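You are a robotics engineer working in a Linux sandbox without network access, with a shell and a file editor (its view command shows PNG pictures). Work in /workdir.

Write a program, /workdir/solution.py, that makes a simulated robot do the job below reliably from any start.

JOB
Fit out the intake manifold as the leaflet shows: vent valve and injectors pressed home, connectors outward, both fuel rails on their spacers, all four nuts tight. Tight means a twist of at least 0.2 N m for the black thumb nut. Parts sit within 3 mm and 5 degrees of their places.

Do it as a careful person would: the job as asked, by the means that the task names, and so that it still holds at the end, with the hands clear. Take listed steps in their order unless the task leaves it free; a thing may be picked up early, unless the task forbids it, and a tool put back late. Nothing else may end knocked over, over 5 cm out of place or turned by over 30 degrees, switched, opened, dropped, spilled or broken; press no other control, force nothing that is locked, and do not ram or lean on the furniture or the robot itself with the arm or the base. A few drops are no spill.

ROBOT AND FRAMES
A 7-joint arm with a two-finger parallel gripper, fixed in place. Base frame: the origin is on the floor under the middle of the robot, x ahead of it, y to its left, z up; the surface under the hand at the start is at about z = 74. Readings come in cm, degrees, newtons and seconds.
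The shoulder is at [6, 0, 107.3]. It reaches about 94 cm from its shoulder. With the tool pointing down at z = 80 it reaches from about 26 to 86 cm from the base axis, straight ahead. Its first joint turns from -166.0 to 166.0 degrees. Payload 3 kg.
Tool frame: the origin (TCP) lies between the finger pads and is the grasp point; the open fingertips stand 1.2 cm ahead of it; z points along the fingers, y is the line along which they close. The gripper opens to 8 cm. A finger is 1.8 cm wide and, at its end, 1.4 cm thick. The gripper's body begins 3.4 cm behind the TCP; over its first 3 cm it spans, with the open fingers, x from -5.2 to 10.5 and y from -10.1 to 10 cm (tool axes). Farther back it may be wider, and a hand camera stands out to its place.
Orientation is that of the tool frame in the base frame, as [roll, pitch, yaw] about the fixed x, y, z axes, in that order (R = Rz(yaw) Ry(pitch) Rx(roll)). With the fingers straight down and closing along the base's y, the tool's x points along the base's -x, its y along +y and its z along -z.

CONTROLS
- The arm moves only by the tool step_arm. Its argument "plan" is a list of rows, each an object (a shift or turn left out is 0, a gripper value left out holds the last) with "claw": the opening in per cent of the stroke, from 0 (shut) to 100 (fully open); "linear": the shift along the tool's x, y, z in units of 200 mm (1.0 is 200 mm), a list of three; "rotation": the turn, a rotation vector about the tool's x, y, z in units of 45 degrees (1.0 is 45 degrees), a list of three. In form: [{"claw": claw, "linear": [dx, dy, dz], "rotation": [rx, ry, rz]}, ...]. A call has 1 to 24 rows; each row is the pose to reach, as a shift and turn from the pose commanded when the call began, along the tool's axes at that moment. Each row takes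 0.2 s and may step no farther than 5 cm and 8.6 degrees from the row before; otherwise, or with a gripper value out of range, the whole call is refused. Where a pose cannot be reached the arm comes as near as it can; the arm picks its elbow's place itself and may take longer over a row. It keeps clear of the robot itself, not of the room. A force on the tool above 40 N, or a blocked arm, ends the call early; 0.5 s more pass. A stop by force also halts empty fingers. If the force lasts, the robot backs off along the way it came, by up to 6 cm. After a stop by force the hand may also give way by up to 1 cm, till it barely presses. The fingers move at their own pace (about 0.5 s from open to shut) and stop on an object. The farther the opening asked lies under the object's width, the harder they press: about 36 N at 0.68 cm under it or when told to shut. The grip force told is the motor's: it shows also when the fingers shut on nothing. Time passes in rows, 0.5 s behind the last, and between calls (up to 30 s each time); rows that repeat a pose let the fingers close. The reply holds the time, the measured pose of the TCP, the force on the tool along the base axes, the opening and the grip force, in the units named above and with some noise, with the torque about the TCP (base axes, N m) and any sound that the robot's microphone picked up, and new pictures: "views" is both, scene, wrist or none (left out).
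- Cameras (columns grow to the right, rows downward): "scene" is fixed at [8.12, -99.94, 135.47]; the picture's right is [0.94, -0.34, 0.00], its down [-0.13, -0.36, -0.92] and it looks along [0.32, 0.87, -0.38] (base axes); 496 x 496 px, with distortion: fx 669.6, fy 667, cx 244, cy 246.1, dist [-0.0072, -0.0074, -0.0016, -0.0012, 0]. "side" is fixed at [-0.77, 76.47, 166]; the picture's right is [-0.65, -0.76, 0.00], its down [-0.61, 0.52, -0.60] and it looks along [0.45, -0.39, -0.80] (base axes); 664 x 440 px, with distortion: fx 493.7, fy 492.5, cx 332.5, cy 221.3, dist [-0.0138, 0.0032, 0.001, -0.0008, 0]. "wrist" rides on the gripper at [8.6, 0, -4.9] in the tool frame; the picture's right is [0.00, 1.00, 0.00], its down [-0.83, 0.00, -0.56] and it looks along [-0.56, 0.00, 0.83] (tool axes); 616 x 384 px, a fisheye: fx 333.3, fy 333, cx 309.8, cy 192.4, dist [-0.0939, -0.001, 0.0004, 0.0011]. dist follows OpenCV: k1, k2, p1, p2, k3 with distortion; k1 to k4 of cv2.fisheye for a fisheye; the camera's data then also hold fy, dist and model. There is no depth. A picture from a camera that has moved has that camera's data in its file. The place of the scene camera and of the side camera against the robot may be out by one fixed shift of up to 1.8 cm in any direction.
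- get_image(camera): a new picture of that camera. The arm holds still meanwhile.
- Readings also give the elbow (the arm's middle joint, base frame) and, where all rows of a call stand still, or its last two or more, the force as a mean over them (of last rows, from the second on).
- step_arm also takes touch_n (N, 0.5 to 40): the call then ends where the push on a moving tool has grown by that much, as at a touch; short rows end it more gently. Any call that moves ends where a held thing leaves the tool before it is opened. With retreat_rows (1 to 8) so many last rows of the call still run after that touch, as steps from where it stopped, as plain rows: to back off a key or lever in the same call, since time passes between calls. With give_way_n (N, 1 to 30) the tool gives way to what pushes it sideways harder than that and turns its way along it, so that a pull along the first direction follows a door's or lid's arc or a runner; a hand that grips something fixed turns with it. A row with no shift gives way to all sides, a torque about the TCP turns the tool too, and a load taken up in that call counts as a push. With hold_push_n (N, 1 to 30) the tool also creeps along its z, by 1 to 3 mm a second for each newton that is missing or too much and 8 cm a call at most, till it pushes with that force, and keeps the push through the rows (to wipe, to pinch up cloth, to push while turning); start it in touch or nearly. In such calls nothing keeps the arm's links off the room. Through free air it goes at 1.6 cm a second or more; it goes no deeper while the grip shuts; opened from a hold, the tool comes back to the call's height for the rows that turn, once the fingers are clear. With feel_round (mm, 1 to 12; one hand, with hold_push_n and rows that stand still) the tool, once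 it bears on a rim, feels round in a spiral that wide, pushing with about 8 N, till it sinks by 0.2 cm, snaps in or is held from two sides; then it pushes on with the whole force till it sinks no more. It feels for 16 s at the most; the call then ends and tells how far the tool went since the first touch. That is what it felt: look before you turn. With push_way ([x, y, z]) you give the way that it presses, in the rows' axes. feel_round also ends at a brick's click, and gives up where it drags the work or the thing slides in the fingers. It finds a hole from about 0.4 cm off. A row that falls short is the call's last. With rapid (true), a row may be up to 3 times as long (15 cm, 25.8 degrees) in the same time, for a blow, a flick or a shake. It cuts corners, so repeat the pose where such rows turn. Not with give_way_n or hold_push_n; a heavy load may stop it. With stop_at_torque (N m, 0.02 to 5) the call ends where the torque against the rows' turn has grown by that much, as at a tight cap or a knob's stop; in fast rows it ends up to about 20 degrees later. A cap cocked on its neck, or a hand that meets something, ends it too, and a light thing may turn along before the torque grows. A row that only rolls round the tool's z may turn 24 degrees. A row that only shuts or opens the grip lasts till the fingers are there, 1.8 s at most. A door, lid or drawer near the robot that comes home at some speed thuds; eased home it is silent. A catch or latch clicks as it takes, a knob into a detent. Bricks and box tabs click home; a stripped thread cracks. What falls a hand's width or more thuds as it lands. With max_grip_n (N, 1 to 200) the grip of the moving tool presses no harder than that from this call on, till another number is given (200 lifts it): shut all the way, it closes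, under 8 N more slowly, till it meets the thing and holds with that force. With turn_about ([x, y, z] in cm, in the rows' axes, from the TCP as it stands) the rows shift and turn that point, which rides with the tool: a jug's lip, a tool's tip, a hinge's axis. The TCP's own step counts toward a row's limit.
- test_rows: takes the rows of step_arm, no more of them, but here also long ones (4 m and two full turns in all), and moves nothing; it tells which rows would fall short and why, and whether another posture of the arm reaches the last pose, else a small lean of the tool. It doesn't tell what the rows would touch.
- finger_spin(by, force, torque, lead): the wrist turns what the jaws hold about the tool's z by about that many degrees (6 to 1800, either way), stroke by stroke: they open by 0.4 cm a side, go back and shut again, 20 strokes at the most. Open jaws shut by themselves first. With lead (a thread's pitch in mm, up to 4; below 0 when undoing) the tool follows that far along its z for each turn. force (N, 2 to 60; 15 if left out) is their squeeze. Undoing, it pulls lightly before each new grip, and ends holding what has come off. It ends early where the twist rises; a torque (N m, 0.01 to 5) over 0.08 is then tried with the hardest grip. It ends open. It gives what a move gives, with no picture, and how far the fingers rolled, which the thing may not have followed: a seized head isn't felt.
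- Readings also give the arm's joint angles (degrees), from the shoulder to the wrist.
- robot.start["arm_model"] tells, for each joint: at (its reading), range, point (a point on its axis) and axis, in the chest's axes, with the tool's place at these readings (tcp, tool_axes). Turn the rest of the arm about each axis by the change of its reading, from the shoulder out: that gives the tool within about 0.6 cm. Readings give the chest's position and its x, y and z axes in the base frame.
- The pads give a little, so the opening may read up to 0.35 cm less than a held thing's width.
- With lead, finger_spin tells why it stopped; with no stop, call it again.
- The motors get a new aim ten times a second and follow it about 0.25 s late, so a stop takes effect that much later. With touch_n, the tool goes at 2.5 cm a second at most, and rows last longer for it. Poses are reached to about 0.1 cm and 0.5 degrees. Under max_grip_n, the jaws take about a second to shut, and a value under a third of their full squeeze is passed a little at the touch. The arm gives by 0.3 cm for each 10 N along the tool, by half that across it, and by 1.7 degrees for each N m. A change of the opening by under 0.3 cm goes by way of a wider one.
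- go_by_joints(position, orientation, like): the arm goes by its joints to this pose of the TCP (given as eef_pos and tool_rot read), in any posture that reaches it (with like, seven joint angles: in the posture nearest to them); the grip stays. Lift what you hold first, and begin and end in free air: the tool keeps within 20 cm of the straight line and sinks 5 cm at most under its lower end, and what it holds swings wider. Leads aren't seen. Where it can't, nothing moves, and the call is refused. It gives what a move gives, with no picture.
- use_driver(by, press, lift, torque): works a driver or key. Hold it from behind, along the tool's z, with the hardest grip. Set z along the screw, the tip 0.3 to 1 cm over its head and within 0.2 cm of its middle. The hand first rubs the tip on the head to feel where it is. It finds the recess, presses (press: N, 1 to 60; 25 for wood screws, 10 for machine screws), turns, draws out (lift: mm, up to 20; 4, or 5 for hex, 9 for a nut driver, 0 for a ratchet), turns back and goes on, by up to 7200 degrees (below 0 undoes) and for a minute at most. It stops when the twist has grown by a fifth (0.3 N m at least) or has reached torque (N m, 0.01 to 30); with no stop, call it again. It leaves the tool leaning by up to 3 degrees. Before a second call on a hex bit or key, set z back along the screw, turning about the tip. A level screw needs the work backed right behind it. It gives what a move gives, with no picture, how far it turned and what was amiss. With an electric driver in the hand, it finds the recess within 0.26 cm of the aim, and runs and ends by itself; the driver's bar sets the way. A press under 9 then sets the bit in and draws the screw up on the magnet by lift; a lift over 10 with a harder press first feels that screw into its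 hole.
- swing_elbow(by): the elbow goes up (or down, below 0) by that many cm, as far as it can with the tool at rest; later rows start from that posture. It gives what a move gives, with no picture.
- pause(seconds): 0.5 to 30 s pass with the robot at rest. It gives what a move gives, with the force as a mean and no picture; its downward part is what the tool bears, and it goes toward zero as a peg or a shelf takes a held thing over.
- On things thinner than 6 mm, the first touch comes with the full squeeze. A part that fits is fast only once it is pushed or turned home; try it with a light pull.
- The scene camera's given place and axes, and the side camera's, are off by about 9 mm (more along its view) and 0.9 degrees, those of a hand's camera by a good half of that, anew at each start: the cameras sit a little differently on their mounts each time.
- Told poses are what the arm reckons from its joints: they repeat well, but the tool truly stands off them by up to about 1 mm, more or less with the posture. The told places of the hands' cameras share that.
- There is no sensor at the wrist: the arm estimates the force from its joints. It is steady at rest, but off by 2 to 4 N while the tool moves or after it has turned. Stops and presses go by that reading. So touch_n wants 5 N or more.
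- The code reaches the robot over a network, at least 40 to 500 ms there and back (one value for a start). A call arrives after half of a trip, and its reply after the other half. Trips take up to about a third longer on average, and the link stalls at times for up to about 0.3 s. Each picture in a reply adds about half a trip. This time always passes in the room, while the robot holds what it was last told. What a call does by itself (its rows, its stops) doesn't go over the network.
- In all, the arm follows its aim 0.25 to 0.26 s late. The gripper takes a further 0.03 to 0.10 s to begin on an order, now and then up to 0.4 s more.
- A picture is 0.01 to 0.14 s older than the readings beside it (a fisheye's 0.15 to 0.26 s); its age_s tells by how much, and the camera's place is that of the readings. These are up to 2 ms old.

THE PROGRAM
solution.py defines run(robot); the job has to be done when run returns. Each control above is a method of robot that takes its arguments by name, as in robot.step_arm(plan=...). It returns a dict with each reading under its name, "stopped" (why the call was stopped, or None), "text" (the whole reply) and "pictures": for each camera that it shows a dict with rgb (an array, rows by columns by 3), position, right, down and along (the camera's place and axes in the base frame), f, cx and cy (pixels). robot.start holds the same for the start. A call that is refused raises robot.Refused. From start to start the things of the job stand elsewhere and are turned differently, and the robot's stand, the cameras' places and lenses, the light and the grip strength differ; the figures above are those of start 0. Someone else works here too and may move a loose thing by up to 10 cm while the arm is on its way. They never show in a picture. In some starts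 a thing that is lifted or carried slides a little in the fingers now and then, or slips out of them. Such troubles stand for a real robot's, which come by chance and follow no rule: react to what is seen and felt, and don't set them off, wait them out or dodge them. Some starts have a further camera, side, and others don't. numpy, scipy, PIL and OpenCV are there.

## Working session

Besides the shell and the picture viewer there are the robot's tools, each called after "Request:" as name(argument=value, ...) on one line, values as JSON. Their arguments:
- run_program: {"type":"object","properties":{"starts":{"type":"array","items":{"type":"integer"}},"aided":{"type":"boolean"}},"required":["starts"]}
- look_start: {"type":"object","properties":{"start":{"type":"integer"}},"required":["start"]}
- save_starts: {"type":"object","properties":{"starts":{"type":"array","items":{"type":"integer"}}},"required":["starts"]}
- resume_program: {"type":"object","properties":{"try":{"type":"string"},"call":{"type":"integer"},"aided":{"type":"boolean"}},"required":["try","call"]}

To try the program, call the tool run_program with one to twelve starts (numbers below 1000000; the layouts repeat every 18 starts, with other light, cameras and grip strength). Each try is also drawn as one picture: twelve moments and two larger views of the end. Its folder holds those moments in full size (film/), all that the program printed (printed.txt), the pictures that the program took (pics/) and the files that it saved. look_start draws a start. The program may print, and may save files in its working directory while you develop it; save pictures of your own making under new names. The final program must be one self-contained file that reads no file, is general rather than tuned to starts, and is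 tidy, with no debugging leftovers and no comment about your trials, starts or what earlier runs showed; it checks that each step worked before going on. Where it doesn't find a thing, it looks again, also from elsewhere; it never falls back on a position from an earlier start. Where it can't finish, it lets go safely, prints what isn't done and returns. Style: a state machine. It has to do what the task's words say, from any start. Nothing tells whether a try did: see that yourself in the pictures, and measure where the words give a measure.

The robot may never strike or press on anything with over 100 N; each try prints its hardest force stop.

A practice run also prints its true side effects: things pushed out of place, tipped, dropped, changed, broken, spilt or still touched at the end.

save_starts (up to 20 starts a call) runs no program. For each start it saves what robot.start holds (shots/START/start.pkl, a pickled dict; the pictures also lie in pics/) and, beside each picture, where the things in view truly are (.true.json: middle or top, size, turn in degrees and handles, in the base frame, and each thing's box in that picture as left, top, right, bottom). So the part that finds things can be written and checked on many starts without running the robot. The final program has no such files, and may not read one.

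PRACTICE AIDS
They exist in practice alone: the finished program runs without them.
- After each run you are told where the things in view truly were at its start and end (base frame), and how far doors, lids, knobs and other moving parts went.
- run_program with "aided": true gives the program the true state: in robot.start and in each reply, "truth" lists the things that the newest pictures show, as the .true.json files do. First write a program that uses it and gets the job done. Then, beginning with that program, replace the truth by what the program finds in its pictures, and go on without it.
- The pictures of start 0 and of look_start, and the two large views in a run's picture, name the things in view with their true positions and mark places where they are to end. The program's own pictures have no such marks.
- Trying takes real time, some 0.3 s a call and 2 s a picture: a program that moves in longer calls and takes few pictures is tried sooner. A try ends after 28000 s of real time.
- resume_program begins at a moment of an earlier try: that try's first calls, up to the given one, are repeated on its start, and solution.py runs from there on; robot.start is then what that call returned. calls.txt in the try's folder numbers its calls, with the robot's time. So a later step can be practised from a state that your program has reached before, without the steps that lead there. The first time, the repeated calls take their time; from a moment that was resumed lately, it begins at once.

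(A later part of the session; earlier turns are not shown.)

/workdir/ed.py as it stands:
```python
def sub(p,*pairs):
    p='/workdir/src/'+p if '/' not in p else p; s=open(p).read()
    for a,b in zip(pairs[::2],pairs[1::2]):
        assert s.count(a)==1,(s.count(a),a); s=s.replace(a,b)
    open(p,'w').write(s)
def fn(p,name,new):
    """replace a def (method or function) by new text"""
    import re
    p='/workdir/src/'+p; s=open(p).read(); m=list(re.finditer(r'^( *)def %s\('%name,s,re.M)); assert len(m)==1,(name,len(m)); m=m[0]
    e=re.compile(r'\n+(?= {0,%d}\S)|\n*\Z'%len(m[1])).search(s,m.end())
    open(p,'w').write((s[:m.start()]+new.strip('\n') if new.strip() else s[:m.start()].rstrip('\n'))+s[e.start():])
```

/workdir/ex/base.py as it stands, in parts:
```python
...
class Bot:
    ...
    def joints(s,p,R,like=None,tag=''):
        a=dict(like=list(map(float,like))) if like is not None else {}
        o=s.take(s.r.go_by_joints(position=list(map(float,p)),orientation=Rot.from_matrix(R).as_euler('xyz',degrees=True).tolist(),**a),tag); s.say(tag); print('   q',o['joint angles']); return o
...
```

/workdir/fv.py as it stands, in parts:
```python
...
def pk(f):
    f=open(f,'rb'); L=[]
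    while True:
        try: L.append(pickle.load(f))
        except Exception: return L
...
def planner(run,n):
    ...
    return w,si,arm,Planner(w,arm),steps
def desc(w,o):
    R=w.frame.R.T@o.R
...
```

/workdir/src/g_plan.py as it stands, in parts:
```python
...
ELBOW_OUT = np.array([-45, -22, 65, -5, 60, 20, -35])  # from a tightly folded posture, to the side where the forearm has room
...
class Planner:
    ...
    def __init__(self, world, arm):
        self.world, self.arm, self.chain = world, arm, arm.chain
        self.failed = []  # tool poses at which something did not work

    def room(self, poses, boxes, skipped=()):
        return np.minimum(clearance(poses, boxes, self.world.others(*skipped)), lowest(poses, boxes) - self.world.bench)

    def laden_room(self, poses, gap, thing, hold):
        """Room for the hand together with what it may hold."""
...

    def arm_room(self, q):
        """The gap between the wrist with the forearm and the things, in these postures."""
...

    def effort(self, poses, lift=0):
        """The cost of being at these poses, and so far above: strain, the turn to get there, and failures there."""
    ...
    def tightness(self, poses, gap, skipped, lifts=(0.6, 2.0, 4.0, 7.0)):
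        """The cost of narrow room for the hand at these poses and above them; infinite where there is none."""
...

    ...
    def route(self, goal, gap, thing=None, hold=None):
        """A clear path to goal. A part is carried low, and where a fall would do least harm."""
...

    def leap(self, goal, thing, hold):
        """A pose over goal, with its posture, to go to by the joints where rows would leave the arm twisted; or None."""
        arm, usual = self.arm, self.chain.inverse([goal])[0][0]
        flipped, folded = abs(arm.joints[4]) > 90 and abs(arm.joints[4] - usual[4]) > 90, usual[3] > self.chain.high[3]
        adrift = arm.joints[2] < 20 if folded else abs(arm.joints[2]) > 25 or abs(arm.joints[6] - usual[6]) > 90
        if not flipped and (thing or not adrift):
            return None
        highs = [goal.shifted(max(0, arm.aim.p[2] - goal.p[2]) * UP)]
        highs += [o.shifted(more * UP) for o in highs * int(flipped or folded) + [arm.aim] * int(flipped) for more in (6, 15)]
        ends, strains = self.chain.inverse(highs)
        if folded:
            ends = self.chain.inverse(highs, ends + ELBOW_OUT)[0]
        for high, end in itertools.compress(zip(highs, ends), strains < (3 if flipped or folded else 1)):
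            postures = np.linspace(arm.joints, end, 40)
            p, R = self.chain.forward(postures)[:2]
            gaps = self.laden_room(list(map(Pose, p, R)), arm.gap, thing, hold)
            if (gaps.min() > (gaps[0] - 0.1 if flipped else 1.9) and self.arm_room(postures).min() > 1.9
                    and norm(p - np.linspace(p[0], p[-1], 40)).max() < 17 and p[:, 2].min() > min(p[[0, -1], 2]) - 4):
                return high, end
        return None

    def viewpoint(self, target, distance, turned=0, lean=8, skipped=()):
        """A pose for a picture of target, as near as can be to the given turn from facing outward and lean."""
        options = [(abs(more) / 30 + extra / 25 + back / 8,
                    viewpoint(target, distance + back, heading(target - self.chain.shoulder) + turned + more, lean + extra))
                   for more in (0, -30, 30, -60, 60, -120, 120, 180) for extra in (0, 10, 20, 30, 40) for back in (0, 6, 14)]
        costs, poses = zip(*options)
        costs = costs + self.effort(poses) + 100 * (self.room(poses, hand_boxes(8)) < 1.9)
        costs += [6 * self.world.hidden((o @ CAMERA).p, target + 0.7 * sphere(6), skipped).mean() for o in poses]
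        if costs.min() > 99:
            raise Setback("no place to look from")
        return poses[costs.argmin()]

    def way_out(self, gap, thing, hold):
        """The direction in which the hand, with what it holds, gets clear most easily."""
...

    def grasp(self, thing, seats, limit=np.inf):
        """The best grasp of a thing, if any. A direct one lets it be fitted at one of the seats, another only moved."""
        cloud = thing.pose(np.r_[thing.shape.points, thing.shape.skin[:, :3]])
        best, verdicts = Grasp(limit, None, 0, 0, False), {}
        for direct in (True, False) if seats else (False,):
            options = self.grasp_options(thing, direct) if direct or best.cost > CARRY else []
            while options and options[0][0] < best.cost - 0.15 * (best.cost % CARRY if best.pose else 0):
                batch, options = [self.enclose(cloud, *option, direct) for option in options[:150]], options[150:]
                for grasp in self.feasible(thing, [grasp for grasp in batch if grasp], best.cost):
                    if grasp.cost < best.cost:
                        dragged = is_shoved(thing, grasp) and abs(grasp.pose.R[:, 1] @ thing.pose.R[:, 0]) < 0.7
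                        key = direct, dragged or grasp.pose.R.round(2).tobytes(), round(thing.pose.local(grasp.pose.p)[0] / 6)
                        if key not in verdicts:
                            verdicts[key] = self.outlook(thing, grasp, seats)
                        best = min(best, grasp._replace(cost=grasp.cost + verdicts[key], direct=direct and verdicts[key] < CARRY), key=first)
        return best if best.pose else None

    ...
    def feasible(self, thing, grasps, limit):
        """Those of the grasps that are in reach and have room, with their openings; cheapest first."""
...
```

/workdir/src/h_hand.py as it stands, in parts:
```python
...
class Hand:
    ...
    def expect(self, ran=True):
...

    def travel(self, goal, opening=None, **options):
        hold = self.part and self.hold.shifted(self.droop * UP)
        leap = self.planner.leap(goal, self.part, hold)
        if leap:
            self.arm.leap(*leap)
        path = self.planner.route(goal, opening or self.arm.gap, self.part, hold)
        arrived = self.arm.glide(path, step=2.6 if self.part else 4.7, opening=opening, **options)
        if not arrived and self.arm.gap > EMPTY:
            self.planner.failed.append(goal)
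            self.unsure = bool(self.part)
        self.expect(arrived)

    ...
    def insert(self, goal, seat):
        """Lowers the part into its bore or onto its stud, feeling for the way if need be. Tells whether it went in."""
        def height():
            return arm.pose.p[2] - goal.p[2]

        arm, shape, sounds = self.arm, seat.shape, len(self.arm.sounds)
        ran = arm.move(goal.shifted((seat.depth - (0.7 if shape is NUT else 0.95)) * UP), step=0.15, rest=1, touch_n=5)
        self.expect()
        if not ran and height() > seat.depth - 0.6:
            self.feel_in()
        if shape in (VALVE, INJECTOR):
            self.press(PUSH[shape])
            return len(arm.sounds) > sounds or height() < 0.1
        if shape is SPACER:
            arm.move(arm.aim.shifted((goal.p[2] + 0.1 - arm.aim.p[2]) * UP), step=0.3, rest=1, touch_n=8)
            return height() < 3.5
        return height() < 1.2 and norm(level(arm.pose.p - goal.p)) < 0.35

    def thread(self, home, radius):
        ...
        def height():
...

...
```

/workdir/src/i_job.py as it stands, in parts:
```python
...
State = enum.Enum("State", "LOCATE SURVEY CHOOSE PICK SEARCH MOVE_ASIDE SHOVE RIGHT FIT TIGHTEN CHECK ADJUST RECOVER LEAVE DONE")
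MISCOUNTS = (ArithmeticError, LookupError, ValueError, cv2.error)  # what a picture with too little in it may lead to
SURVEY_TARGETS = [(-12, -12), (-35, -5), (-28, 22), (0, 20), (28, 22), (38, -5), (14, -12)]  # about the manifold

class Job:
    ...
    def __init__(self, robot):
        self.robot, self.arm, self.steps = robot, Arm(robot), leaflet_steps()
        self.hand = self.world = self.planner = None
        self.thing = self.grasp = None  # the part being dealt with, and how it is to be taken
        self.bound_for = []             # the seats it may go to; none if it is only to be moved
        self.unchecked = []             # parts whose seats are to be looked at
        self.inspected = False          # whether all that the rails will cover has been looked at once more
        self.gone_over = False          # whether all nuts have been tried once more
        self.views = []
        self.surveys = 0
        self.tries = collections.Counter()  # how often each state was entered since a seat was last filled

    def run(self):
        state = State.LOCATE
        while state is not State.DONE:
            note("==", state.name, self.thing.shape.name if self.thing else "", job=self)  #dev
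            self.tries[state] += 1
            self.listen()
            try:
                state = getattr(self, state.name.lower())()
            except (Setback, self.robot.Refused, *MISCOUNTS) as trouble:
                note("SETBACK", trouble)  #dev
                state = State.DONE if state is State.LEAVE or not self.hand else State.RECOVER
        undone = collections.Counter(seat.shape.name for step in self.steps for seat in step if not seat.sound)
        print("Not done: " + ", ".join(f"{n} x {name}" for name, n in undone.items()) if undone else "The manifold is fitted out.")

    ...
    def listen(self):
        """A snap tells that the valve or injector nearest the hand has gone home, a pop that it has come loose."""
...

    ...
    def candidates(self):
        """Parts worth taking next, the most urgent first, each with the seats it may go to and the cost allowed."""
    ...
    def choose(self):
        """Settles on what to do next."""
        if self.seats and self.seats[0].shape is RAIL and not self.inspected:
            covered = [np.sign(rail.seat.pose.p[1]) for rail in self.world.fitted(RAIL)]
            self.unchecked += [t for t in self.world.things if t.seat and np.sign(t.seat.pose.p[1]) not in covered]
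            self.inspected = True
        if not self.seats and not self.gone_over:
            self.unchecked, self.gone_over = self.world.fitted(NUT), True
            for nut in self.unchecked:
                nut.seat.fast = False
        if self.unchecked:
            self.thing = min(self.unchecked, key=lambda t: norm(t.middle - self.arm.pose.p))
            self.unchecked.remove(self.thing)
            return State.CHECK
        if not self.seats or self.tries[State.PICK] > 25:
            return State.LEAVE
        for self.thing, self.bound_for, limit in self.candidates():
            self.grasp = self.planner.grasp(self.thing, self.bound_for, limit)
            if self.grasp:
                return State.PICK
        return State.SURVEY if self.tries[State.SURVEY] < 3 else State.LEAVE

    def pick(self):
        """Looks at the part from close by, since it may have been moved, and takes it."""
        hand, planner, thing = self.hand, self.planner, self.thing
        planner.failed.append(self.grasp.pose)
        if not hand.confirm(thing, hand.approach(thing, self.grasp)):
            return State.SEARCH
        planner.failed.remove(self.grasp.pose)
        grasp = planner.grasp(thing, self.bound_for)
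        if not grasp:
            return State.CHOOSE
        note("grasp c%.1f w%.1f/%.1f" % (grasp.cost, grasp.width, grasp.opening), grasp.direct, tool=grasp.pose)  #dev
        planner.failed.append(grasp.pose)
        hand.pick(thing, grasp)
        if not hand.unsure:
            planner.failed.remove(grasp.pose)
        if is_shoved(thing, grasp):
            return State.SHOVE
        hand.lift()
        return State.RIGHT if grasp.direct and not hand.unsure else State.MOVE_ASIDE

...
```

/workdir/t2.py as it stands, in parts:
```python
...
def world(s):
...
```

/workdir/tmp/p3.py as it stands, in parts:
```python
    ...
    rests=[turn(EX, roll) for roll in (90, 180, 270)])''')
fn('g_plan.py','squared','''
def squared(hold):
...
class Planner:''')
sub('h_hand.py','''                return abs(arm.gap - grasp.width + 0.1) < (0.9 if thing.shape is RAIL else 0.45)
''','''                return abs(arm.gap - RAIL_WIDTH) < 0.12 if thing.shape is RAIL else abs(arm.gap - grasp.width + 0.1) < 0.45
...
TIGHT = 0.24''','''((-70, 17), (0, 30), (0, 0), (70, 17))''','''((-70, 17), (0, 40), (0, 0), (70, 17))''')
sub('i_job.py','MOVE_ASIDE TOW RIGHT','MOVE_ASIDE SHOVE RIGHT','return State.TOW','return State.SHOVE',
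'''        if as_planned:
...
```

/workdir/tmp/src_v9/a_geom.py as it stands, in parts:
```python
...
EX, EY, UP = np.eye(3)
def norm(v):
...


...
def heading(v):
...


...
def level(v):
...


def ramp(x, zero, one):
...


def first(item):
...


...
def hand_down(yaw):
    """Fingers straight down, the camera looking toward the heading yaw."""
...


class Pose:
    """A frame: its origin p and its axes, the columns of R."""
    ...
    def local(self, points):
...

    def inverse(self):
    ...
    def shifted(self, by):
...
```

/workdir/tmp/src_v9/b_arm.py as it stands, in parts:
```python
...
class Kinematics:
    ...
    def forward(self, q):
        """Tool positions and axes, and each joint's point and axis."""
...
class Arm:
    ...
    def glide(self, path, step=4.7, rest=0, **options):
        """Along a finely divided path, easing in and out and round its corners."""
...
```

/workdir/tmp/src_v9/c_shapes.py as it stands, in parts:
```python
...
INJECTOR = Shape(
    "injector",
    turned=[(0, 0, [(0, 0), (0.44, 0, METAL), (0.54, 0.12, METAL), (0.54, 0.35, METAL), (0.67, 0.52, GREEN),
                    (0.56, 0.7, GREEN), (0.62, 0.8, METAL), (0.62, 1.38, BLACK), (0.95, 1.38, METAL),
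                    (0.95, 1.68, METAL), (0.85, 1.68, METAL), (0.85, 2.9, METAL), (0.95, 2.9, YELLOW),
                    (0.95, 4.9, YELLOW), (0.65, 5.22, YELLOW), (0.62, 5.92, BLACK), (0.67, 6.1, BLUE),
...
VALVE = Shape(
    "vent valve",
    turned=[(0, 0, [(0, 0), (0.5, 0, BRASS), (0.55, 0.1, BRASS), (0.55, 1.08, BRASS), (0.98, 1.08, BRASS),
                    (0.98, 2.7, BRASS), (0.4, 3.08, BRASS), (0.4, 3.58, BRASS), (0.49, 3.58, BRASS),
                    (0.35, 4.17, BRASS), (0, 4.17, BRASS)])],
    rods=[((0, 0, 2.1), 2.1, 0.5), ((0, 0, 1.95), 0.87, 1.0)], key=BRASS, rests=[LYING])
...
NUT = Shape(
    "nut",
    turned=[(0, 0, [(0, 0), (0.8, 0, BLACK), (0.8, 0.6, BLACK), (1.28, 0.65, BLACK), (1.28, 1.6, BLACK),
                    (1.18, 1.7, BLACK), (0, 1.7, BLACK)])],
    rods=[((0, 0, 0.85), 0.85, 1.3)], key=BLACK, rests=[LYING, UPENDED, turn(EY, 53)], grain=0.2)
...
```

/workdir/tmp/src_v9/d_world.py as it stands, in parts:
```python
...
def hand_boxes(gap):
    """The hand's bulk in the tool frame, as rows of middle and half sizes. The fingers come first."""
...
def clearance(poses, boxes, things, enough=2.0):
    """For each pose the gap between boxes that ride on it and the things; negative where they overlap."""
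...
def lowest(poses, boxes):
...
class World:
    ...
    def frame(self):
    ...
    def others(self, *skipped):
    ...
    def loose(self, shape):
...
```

```bash
cd /workdir && cat > g40.py <<'E'
# why no leap
from fv import *
run,n=sys.argv[1],int(sys.argv[2])
w,si,arm,pl,steps=planner(run,n)
L=pk(f'runs/{run}/log.pkl')
x=[o for o in L if o['n']==n+1][0]
goal=Pose(x['eef_pos'],Rotation.from_euler('xyz',x['tool_rot'],degrees=True).as_matrix())
print(arm.joints.round(),pl.chain.inverse([goal]))
for nm,high in [('goal',goal.shifted(max(0,arm.aim.p[2]-goal.p[2])*UP))]+[('goal+%d'%m,goal.shifted((m+max(0,arm.aim.p[2]-goal.p[2]))*UP)) for m in (6,15)]+[('aim+%d'%m,arm.aim.shifted(m*UP)) for m in (0,6,15)]:
    end,st=pl.chain.inverse([high]); end=end[0]
    postures=np.linspace(arm.joints,end,40); p,R=pl.chain.forward(postures)[:2]
    gaps=pl.laden_room(list(map(Pose,p,R)),arm.gap,None,None)
    print(nm,end.round(),st.round(1),'gap',gaps.min().round(1),'arm',pl.arm_room(postures).min().round(1),'dev',norm(p-np.linspace(p[0],p[-1],40)).max().round(1),'sink',(min(p[[0,-1],2])-p[:,2].min()).round(1))
r=pl.leap(goal,None,None); print(r and (r[0].p,r[1].round()))
E
for n in 293 294 295 297 311; do python3 g40.py 036_start179 $n; done; python3 - <<'E'
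# how often is the arm strayed at the start of a travel
import glob,pickle,numpy as np
from fv import pk
for d in sorted(glob.glob('/workdir/runs/03[3-6]*')):
    L=[x for x in pk(d+'/log.pkl') if 'joint angles' in x]
    s=[(x['n'],x.get('tag'),int(x['joint angles'][2])) for x in L if abs(x['joint angles'][2])>60]
    if s: print(d[-12:],len(s),s[:3],s[-1],max(abs(t[2]) for t in s))
E
```

```text
[ 110.   21. -116.  166.   -3.   21.  -94.] (array([[-20.45, -28.42,  -0.04, 175.92,  -0.69,  21.9 ,   0.86]]), array([1.1]))
goal [-20. -28.  -0. 176.  -1.  22.   1.] [1.1] gap -2.0 arm 2.0 dev 12.6 sink 8.3
goal+6 [-20. -40.  -0. 173.  -0.  37.   1.] [0.8] gap -1.1 arm 2.0 dev 14.5 sink 7.9
goal+15 [-20. -49.  -0. 163.  -0.  55.   1.] [0.5] gap -1.1 arm 2.0 dev 16.0 sink 7.1
aim+0 [-11. -10.  -4. 163. -45.  29. -65.] [0.1] gap -2.8 arm 2.0 dev 9.6 sink 7.8
aim+6 [-10. -22.  -3. 163. -34.  39. -76.] [0.1] gap -2.8 arm 2.0 dev 12.1 sink 7.3
aim+15 [ -8. -33.  -2. 158. -25.  55. -85.] [0.] gap -2.6 arm 2.0 dev 14.6 sink 6.6
None
[ 124.   36. -131.  172.   51.   33.  -33.] (array([[-20.61,   9.35,   0.01, 128.4 ,   0.07,  76.65,   0.24]]), array([0.]))
goal [-21.   9.   0. 128.   0.  77.   0.] [0.] gap -2.4 arm 2.0 dev 12.1 sink 10.6
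goal+6 [-21.   4.   0. 126.   0.  85.   0.] [0.] gap -1.0 arm 2.0 dev 13.9 sink 9.4
goal+15 [-21.  -2.   0. 119.   0.  98.   0.] [0.] gap -0.6 arm 2.0 dev 16.2 sink 7.9
aim+0 [-20. -28.  -0. 176.  -1.  22.   1.] [1.1] gap 2.0 arm 2.0 dev 18.4 sink 13.9
aim+6 [-20. -40.  -0. 173.  -0.  37.   1.] [0.8] gap 2.0 arm 2.0 dev 20.5 sink 13.3
aim+15 [-20. -49.  -0. 163.  -0.  55.   1.] [0.5] gap 2.0 arm 2.0 dev 22.2 sink 12.2
None
[  96.  -22. -114.  128.  -16.   79.   15.] (array([[ 24.57,  54.52,  -3.89,  70.55, -16.4 ,  49.99,  62.42]]), array([0.]))
goal [ 24.  48.  -3.  71. -16.  56.  60.] [0.] gap 2.0 arm 2.0 dev 26.4 sink 0.0
goal+6 [ 24.  44.  -3.  68. -15.  63.  59.] [0.] gap 2.0 arm 2.0 dev 24.9 sink 0.0
goal+15 [ 24.  42.  -3.  58. -14.  74.  56.] [0.] gap 2.0 arm 2.0 dev 24.0 sink 0.0
aim+0 [-21.   9.   0. 128.   0.  77.   0.] [0.] gap 2.0 arm 2.0 dev 9.9 sink 0.0
aim+6 [-21.   4.   0. 126.   0.  85.   0.] [0.] gap 2.0 arm 2.0 dev 8.7 sink 0.0
aim+15 [-21.  -2.   0. 119.   0.  98.   0.] [0.] gap 2.0 arm 2.0 dev 7.6 sink 0.0
None
[ 163.  -86.  -94.   68. -102.   90.   82.] (array([[ 25.51,  49.92,  -3.59,  72.6 , -16.36,  52.66,  62.64]]), array([0.]))
goal [ 26.  50.  -4.  73. -16.  53.  63.] [0.] gap 2.0 arm 2.0 dev 77.8 sink 0.0
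goal+6 [ 25.  45.  -3.  71. -16.  58.  61.] [0.] gap 2.0 arm 2.0 dev 75.3 sink 0.0
goal+15 [ 25.  41.  -3.  65. -15.  68.  58.] [0.] gap 2.0 arm 2.0 dev 73.0 sink 0.0
aim+0 [ 25.  50.  -4.  73. -16.  52.  63.] [0.] gap 2.0 arm 2.0 dev 77.8 sink 0.0
aim+6 [ 25.  45.  -3.  72. -16.  58.  61.] [0.] gap 2.0 arm 2.0 dev 75.3 sink 0.0
aim+15 [ 25.  41.  -3.  66. -15.  68.  58.] [0.] gap 2.0 arm 2.0 dev 73.0 sink 0.0
None
[164. -75. -91.  70. -91.  96.  83.] (array([[ 35.81,  39.55,  -5.39,  91.75, -23.69,  35.69,  67.13]]), array([0.]))
goal [ 35.  31.  -4.  90. -21.  45.  63.] [0.] gap 2.0 arm 2.0 dev 59.5 sink 0.0
goal+6 [ 35.  28.  -3.  86. -20.  52.  60.] [0.] gap 2.0 arm 2.0 dev 57.9 sink 0.0
goal+15 [ 35.  26.  -3.  77. -18.  63.  56.] [0.] gap 2.0 arm 2.0 dev 56.7 sink 0.0
aim+0 [ 27.  39.  -3.  75. -14.  61.  61.] [0.] gap 2.0 arm 2.0 dev 62.6 sink 0.0
aim+6 [ 27.  37.  -2.  69. -13.  69.  60.] [0.] gap 2.0 arm 2.0 dev 61.5 sink 0.0
aim+15 [ 28.  38.  -2.  54. -13.  82.  57.] [0.] gap 2.0 arm 2.0 dev 61.8 sink 0.0
None
033_start135 11 [(160, 'RIGHT', -60), (161, 'RIGHT', -60), (165, 'FIT', -70)] (188, 'RIGHT', -62) 107
033_start138 4 [(67, 'RIGHT', -63), (68, 'RIGHT', -63), (71, 'RIGHT', -63)] (158, 'CHECK', 60) 63
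033_start141 19 [(61, 'FIT', -68), (62, 'CHECK', -66), (185, 'CHECK', 62)] (491, 'TIGHTEN', -63) 72
033_start143 16 [(206, 'CHECK', 65), (207, 'CHECK', 65), (272, 'RIGHT', -67)] (287, 'CHECK', -75) 138
033_start152 10 [(426, 'FIT', -61), (427, 'FIT', -72), (428, 'FIT', -76)] (739, 'TIGHTEN', -60) 78
034_start155 4 [(130, 'RIGHT', -68), (131, 'RIGHT', -66), (132, 'RIGHT', -65)] (135, 'RIGHT', -66) 68
034_start157 3 [(577, 'TIGHTEN', -78), (578, 'TIGHTEN', -78), (579, 'TIGHTEN', -78)] (579, 'TIGHTEN', -78) 78
034_start158 33 [(124, 'FIT', -85), (125, 'FIT', -79), (126, 'FIT', -77)] (498, 'TIGHTEN', -67) 121
034_start162 26 [(142, 'FIT', -63), (143, 'FIT', -68), (144, 'FIT', -71)] (180, 'CHECK', -74) 114
034_start165 4 [(130, 'FIT', -63), (131, 'CHECK', -109), (418, 'CHECK', 62)] (526, 'TIGHTEN', -60) 109
034_start167 5 [(50, 'FIT', -65), (51, 'CHECK', -94), (123, 'FIT', -61)] (134, 'CHECK', -123) 123
034_start168 41 [(12, 'LOCATE', -60), (187, 'RIGHT', -106), (188, 'RIGHT', -102)] (765, 'TIGHTEN', 64) 107
035_start169 1 [(669, 'FIT', 65)] (669, 'FIT', 65) 65
035_start170 3 [(148, 'PICK', 63), (149, 'PICK', 64), (624, 'FIT', 77)] (624, 'FIT', 77) 77
035_start171 9 [(207, 'FIT', -60), (241, 'FIT', 84), (242, 'FIT', 86)] (253, 'CHECK', 131) 139
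035_start173 10 [(66, 'FIT', -63), (67, 'FIT', -65), (68, 'FIT', -64)] (183, 'RIGHT', -65) 68
035_start174 23 [(131, 'FIT', -64), (132, 'FIT', -68), (133, 'FIT', -72)] (351, 'FIT', -66) 79
035_start175 9 [(226, 'FIT', -68), (228, 'FIT', -61), (229, 'FIT', -61)] (235, 'FIT', -62) 68
035_start176 25 [(122, 'PICK', 65), (123, 'PICK', 65), (143, 'FIT', -88)] (474, 'TIGHTEN', -66) 121
036_start177 10 [(244, 'CHECK', 60), (440, 'CHECK', 62), (441, 'CHECK', 62)] (546, 'TIGHTEN', -62) 67
036_start179 51 [(243, 'FIT', -62), (244, 'FIT', -62), (245, 'FIT', -64)] (318, 'LEAVE', -69) 130
036_start180 15 [(140, 'RIGHT', -71), (141, 'RIGHT', -69), (142, 'RIGHT', -68)] (156, 'FIT', -83) 100
036_start183 88 [(217, 'FIT', -76), (218, 'FIT', -69), (219, 'FIT', -67)] (631, 'TIGHTEN', -61) 128
036_start184 9 [(143, 'FIT', -71), (144, 'FIT', -71), (145, 'FIT', -67)] (151, 'FIT', -70) 71
036_start185 15 [(51, 'FIT', -65), (52, 'CHECK', -93), (234, 'FIT', -74)] (643, 'FIT', 65) 93
```

```bash
cd /workdir && grep -n "def viewpoint" -A12 src/a_geom.py src/e_vision.py | head -30; grep -n "def hand_down" -A5 src/*.py; python3 - <<'E'
from ed import *
fn('g_plan.py','leap','''    def leap(self, goal, thing, hold):
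        """A pose, with its posture, to go to by the joints where rows to goal would leave the arm twisted; or None."""
        arm, usual = self.arm, self.chain.inverse([goal])[0][0]
        flipped, folded = abs(arm.joints[4]) > 90 and abs(arm.joints[4] - usual[4]) > 90, usual[3] > self.chain.high[3]
        adrift = arm.joints[2] < 20 if folded else abs(arm.joints[2]) > 25 or abs(arm.joints[6] - usual[6]) > 90
        urgent = flipped or self.would_lock(goal)
        if not urgent and (thing or not adrift):
            return None
        highs = [goal.shifted(max(0, arm.aim.p[2] - goal.p[2]) * UP)]
        highs += [o.shifted(more * UP) for o in highs * int(urgent or folded) + [arm.aim] * int(urgent) for more in (6, 15)]
        ends, strains = self.chain.inverse(highs)
        if folded:
            ends = self.chain.inverse(highs, ends + ELBOW_OUT)[0]
        for high, end in itertools.compress(zip(highs, ends), strains < (3 if urgent or folded else 1)):
            postures = np.linspace(arm.joints, end, 40)
            p, R = self.chain.forward(postures)[:2]
            gaps = self.laden_room(list(map(Pose, p, R)), arm.gap, thing, hold)
            if (gaps.min() > (gaps[0] - 0.1 if urgent else 1.9) and self.arm_room(postures).min() > 1.9
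                    and norm(p - np.linspace(p[0], p[-1], 40)).max() < 17 and p[:, 2].min() > min(p[[0, -1], 2]) - 4):
                return high, end
        return None

    def would_lock(self, goal):
        """Whether the shoulder has swung so far round that it would meet its stop as the arm stretches to goal."""
        return abs(self.arm.joints[2]) > 85 and self.chain.inverse([goal])[0][0, 1] > 20

    def hub(self):
        """The nearest pose with the upper arm upright, where the shoulder can swing back."""
        arm = self.arm
        bearing = heading(arm.aim.p - self.chain.shoulder)
        p, R = self.chain.forward([bearing, 8, 0, 120, 0, 60, np.clip(arm.joints[6], -120, 30)])[:2]
        return Pose(p[0], R[0])

''')
sub('h_hand.py','''        leap = self.planner.leap(goal, self.part, hold)
        if leap:
''','''        leap = self.planner.leap(goal, self.part, hold)
        if not leap and self.planner.would_lock(goal):
            self.expect(self.arm.glide(self.planner.route(self.planner.hub(), self.arm.gap, self.part, hold)))
            leap = self.planner.leap(goal, self.part, hold)
        if leap:
''')
sub('h_hand.py','''            return len(arm.sounds) > sounds or height() < 0.1
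''','''            return len(arm.sounds) > sounds or (height() < 0.1 and centred())
''','''        return height() < 1.2 and norm(level(arm.pose.p - goal.p)) < 0.35
''','''        return height() < 1.2 and centred()
''','''            return arm.pose.p[2] - goal.p[2]

''','''            return arm.pose.p[2] - goal.p[2]

        def centred():
            return norm(level(arm.pose.p - goal.p)) < 0.35

''')
sub('g_plan.py','''        self.failed = []  # tool poses at which something did not work
''','''        self.failed = []  # tool poses at which something did not work
        self.leeway = 0   # how much of the hand's outline, which is drawn generously, may be given up
''','''        return np.minimum(clearance(poses, boxes, self.world.others(*skipped)), lowest(poses, boxes) - self.world.bench)
''','''        gaps = clearance(poses, boxes, self.world.others(*skipped)) + self.leeway
        return np.minimum(gaps, lowest(poses, boxes) - self.world.bench)
''')
sub('i_job.py','''        for self.thing, self.bound_for, limit in self.candidates():
            self.grasp = self.planner.grasp(self.thing, self.bound_for, limit)
            if self.grasp:
                return State.PICK
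''','''        for self.planner.leeway in (0, 0.25, 0.5):
            for self.thing, self.bound_for, limit in self.candidates():
                self.grasp = self.planner.grasp(self.thing, self.bound_for, limit)
                if self.grasp:
                    return State.PICK
''','''            self.listen()
''','''            self.listen()
            if self.planner and state is not State.PICK:
                self.planner.leeway = 0
''')
E
./build.sh dev "STOP=lambda job:job.tries[State.RECOVER]>8 or job.tries[State.SURVEY]>2 or job.tries[State.PICK]>10"; head -12 dv.py
python3 - <<'E'
import time
from fv import *
for run,n,sh in (('036_start178',660,NUT),('033_start143',2000,INJECTOR)):
    w,si,arm,pl,steps=planner(run,n)
    seats=next(filter(None,([s for s in st if not s.done] for st in steps)))
    for t in w.loose(sh):
      for pl.leeway in (0,.25,.5):
        t0=time.time(); g=pl.grasp(t,seats); print(run,w.frame.local(t.middle).round(1),pl.leeway,g and (round(g.cost,1),desc(w,g.pose),g.width,g.opening,g.direct),round(time.time()-t0,1))
for n in (293,294,295,297):
    w,si,arm,pl,steps=planner('036_start179',n)
    goal=Pose([79,25,84],hand_down(20)); print(n,pl.would_lock(goal),pl.leap(goal,None,None),pl.hub().p,pl.hub().axis,pl.chain.low,pl.chain.high)
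E
```

```text
src/a_geom.py:197:def viewpoint(target, distance, yaw, lean):
src/a_geom.py-198-    """Tool pose whose camera faces target, leaning from the vertical toward the heading yaw."""
src/a_geom.py-199-    R = turn(UP, yaw) @ turn(EY, -lean) @ np.array([[0.0, 1, 0], [1, 0, 0], [0, 0, -1]])
src/a_geom.py-200-    return Pose(target - distance * R[:, 2], R) @ CAMERA.inverse()
src/a_geom.py-201-
src/a_geom.py-202-
src/a_geom.py:91:def hand_down(yaw):
src/a_geom.py-92-    """Fingers straight down, the camera looking toward the heading yaw."""
src/a_geom.py-93-    return turn(UP, yaw) @ np.diag([-1.0, 1.0, -1.0])
src/a_geom.py-94-
src/a_geom.py-95-
src/a_geom.py-96-class Pose:
2395 solution.py
"""dev helpers: load logs as Views using the src modules"""
import sys,glob,pickle,types,os,cv2,numpy as np
from mont import mont
np.set_printoptions(precision=2,suppress=True,linewidth=170)
S=types.ModuleType('S'); sys.modules['S']=S; S.LOG=sys.stdout; S.note=lambda *a,**k:print(*a)
for f in sorted(glob.glob('/workdir/src/*.py')): exec(compile(open(f).read(),f,'exec'),S.__dict__)
globals().update({k:v for k,v in S.__dict__.items() if not k.startswith('__')})
def load(r):
    f=open(glob.glob(f'/workdir/runs/{r}')[0]+'/log.pkl','rb'); L=[]
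    while True:
        try: L.append(pickle.load(f))
        except Exception: return L
036_start178 [23.8 15.2  1.1] 0 None 12.4
036_start178 [23.8 15.2  1.1] 0.25 None 13.3
036_start178 [23.8 15.2  1.1] 0.5 (np.float64(9.0), '[23.9 14.5  2.7] h156 p-27 r-23', np.float64(2.5598397057920264), 3.0, np.True_) 0.8
033_start143 [-25.   36.2   0.9] 0 None 25.3
033_start143 [-25.   36.2   0.9] 0.25 None 26.0
033_start143 [-25.   36.2   0.9] 0.5 (np.float64(17.6), '[-24.6  34.1   1.8] h-120 p49 r0', np.float64(3.8933479728801186), 5.2, False) 27.9
293 True (<S.Pose object at 0x7fe90e510fb0>, array([18.9 , 53.88, -0.  , 63.14, -0.  , 62.97, -1.09])) [ 57.29 -16.07  98.59] [-0.13  0.04 -0.99] [-164.  -60. -164.   29. -164.  -33. -209.] [164.  99. 164. 174. 164. 179. 119.]
294 True (<S.Pose object at 0x7fe90e5138f0>, array([18.9 , 50.95, -0.  , 40.57, -0.  , 88.48, -1.09])) [ 56.36 -18.78  98.59] [-0.13  0.05 -0.99] [-164.  -60. -164.   29. -164.  -33. -209.] [164.  99. 164. 174. 164. 179. 119.]
295 True (<S.Pose object at 0x7fe90e511610>, array([-20.61,   3.77,   0.01, 125.68,   0.07,  84.95,   0.25])) [ 56.33 -18.86  98.59] [-0.13  0.05 -0.99] [-164.  -60. -164.   29. -164.  -33. -209.] [164.  99. 164. 174. 164. 179. 119.]
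297 True None [56.5  18.42 98.59] [-0.13 -0.05 -0.99] [-164.  -60. -164.   29. -164.  -33. -209.] [164.  99. 164. 174. 164. 179. 119.]
```

```bash
cd /workdir && sed -n '/    def grasp(self/,/    @staticmethod/p' src/g_plan.py | head -8; python3 - <<'E'
from ed import *
sub('g_plan.py','''        self.leeway = 0   # how much of the hand's outline, which is drawn generously, may be given up
''','','''        gaps = clearance(poses, boxes, self.world.others(*skipped)) + self.leeway
        return np.minimum(gaps, lowest(poses, boxes) - self.world.bench)
''','''        return np.minimum(clearance(poses, boxes, self.world.others(*skipped)), lowest(poses, boxes) - self.world.bench)
''','def grasp(self, thing, seats, limit=np.inf):','def grasp(self, thing, seats, limit=np.inf, leeway=0):',
'if grasp], best.cost):','if grasp], best.cost, leeway):')
fn('g_plan.py','feasible','''    def feasible(self, thing, grasps, limit, leeway):
        """Those of the grasps that are in reach and have room, with their openings; cheapest first."""
        def room(poses, boxes):
            return self.room(poses, boxes, [thing]) + leeway

        sized, found = collections.defaultdict(list), []
        gaps = room([g.pose for g in grasps], hand_boxes(0)[6:]) if grasps else []
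        for (grasp, gap), (slack, cost) in itertools.product(zip(grasps, gaps), ((0.7, 0), (0.45, 0.4), (0.22, 1.2))):
            if gap > 0.1 and grasp.cost + cost < limit:
                sized[min(8.0, round(5 * grasp.opening + 10 * slack) / 5)].append(grasp._replace(cost=grasp.cost + cost))
        for opening, group in sized.items():
            boxes = hand_boxes(opening)
            group = list(itertools.compress(group, room([g.pose for g in group], boxes[:6]) > 0.1))
            if group:
                poses = [g.pose for g in group]
                way_in = np.min([room([o.shifted(-back * o.axis) for o in poses], boxes) for back in (1.5, 3.5, 7)]
                                + [clearance(poses, boxes[7:], [thing]) - 0.1], 0)
                costs = np.minimum(self.tightness(poses, opening, [thing]), 2.5 + 4 * ramp(way_in, 0.85, 0) ** 2)
                costs[way_in < 0.1] = np.inf
                found += [g._replace(cost=g.cost + cost, opening=opening) for g, cost in zip(group, costs) if g.cost + cost < limit]
        efforts = np.maximum(*(self.effort([g.pose.shifted(-back * g.pose.axis) for g in found]) for back in (0, 7))) if found else []
        return sorted((g._replace(cost=g.cost + effort) for g, effort in zip(found, efforts) if np.isfinite(effort)), key=first)

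''')
sub('i_job.py','''        for self.planner.leeway in (0, 0.25, 0.5):
''','''        for self.leeway in LEEWAYS:
''','''self.bound_for, limit)
''','''self.bound_for, limit, self.leeway)
''','''            if self.planner and state is not State.PICK:
                self.planner.leeway = 0
''','','''planner.grasp(thing, self.bound_for)''','''planner.grasp(thing, self.bound_for, leeway=self.leeway)''',
'''SURVEY_TARGETS = ''','''LEEWAYS = (0, 0.25, 0.5)  # how much of the hand's outline, which is drawn generously, is given up where room is short
SURVEY_TARGETS = ''',
'''        self.bound_for = [] ''','''        self.leeway = 0
        self.bound_for = [] ''')
E
./build.sh dev "STOP=lambda job:job.tries[State.RECOVER]>8 or job.tries[State.SURVEY]>2 or job.tries[State.PICK]>10"
python3 - <<'E'
import time
from fv import *
for run,n,sh in (('036_start178',660,NUT),('036_start178',30,VALVE)):
    w,si,arm,pl,steps=planner(run,n)
    seats=next(filter(None,([s for s in st if not s.done] for st in steps)))
    for t in w.loose(sh):
      for lw in (0,.5):
        t0=time.time(); g=pl.grasp(t,seats,leeway=lw); print(run,w.frame.local(t.middle).round(1),lw,g and (round(g.cost,1),desc(w,g.pose),g.width,g.opening,g.direct),round(time.time()-t0,1))
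E
sed -n '/def leap/,/def viewpoint/p' src/g_plan.py | tail -20
```

```text
    def grasp(self, thing, seats, limit=np.inf):
        """The best grasp of a thing, if any. A direct one lets it be fitted at one of the seats, another only moved."""
        cloud = thing.pose(np.r_[thing.shape.points, thing.shape.skin[:, :3]])
        best, verdicts = Grasp(limit, None, 0, 0, False), {}
        for direct in (True, False) if seats else (False,):
            options = self.grasp_options(thing, direct) if direct or best.cost > CARRY else []
            while options and options[0][0] < best.cost - 0.15 * (best.cost % CARRY if best.pose else 0):
                batch, options = [self.enclose(cloud, *option, direct) for option in options[:150]], options[150:]
2396 solution.py
036_start178 [23.8 15.2  1.1] 0 None 14.1
036_start178 [23.8 15.2  1.1] 0.5 (np.float64(8.2), '[23.9 14.5  2.7] h156 p-27 r-23', np.float64(2.5598397057920264), 4.0, np.True_) 1.0
036_start178 [ 18.7 -18.7   2.1] 0 (np.float64(0.0), '[ 18.7 -18.7   2.7] h104 p0 r0', np.float64(1.9592902746920386), 3.4, np.True_) 0.6
036_start178 [ 18.7 -18.7   2.1] 0.5 (np.float64(0.0), '[ 18.7 -18.7   2.7] h104 p0 r0', np.float64(1.9592902746920386), 3.4, np.True_) 0.7
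            postures = np.linspace(arm.joints, end, 40)
            p, R = self.chain.forward(postures)[:2]
            gaps = self.laden_room(list(map(Pose, p, R)), arm.gap, thing, hold)
            if (gaps.min() > (gaps[0] - 0.1 if urgent else 1.9) and self.arm_room(postures).min() > 1.9
                    and norm(p - np.linspace(p[0], p[-1], 40)).max() < 17 and p[:, 2].min() > min(p[[0, -1], 2]) - 4):
                return high, end
        return None

    def would_lock(self, goal):
        """Whether the shoulder has swung so far round that it would meet its stop as the arm stretches to goal."""
        return abs(self.arm.joints[2]) > 85 and self.chain.inverse([goal])[0][0, 1] > 20

    def hub(self):
        """The nearest pose with the upper arm upright, where the shoulder can swing back."""
        arm = self.arm
        bearing = heading(arm.aim.p - self.chain.shoulder)
        p, R = self.chain.forward([bearing, 8, 0, 120, 0, 60, np.clip(arm.joints[6], -120, 30)])[:2]
        return Pose(p[0], R[0])

    def viewpoint(self, target, distance, turned=0, lean=8, skipped=()):
```

```bash
cd /workdir && python3 - <<'E'
from ed import *
fn('g_plan.py','room','''    def room(self, poses, boxes, skipped=(), leeway=0):
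        gaps = clearance(poses, boxes, self.world.others(*skipped)) + leeway
        return np.minimum(gaps, lowest(poses, boxes) - self.world.bench)

''')
E
grep -n "def room" -A4 src/g_plan.py
```

```text
65:    def room(self, poses, boxes, skipped=()):
66-        return np.minimum(clearance(poses, boxes, self.world.others(*skipped)), lowest(poses, boxes) - self.world.bench)
67-
68-    def laden_room(self, poses, gap, thing, hold):
69-        """Room for the hand together with what it may hold."""
--
206:        def room(way):
207-            path = [now.shifted(way * far) for far in (0.7, 1.5, 2.5, 4)]
208-            return np.minimum(0.6, self.laden_room(path, gap, thing, hold)).sum() + way[2]
209-
210-        return max([UP, -now.axis, *unit(UP + 0.6 * circle(8))], key=room)
--
295:        def room(poses, boxes):
296-            return self.room(poses, boxes, [thing]) + leeway
297-
298-        sized, found = collections.defaultdict(list), []
299-        gaps = room([g.pose for g in grasps], hand_boxes(0)[6:]) if grasps else []Traceback (most recent call last):
  File "<stdin>", line 2, in <module>
  File "/workdir/ed.py", line 9, in fn
    p='/workdir/src/'+p; s=open(p).read(); m=list(re.finditer(r'^( *)def %s\('%name,s,re.M)); assert len(m)==1,(name,len(m)); m=m[0]
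                                                                                                     ^^^^^^^^^
AssertionError: ('room', 3)
```

```bash
cd /workdir && python3 - <<'E'
from ed import *
sub('g_plan.py','''    def room(self, poses, boxes, skipped=()):
        return np.minimum(clearance(poses, boxes, self.world.others(*skipped)), lowest(poses, boxes) - self.world.bench)
''','''    def room(self, poses, boxes, skipped=(), leeway=0):
        gaps = clearance(poses, boxes, self.world.others(*skipped)) + leeway
        return np.minimum(gaps, lowest(poses, boxes) - self.world.bench)
''','''        def room(poses, boxes):
            return self.room(poses, boxes, [thing]) + leeway

''','''        room = functools.partial(self.room, skipped=[thing], leeway=leeway)
''')
E
./build.sh dev "STOP=lambda job:job.tries[State.RECOVER]>8 or job.tries[State.SURVEY]>2 or job.tries[State.PICK]>10"
python3 - <<'E'
import time
from fv import *
for run,n,sh in (('036_start178',660,NUT),):
    w,si,arm,pl,steps=planner(run,n)
    seats=next(filter(None,([s for s in st if not s.done] for st in steps)))
    for t in w.loose(sh):
      for lw in (.5,):
        t0=time.time(); g=pl.grasp(t,seats,leeway=lw); print(run,w.frame.local(t.middle).round(1),lw,g and (round(g.cost,1),desc(w,g.pose),g.width,g.opening,g.direct),round(time.time()-t0,1))
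E
```

```text
2395 solution.py
036_start178 [23.8 15.2  1.1] 0.5 (np.float64(9.4), '[23.9 14.5  2.7] h156 p-27 r-23', np.float64(2.5598397057920264), 3.0, np.True_) 0.9
```

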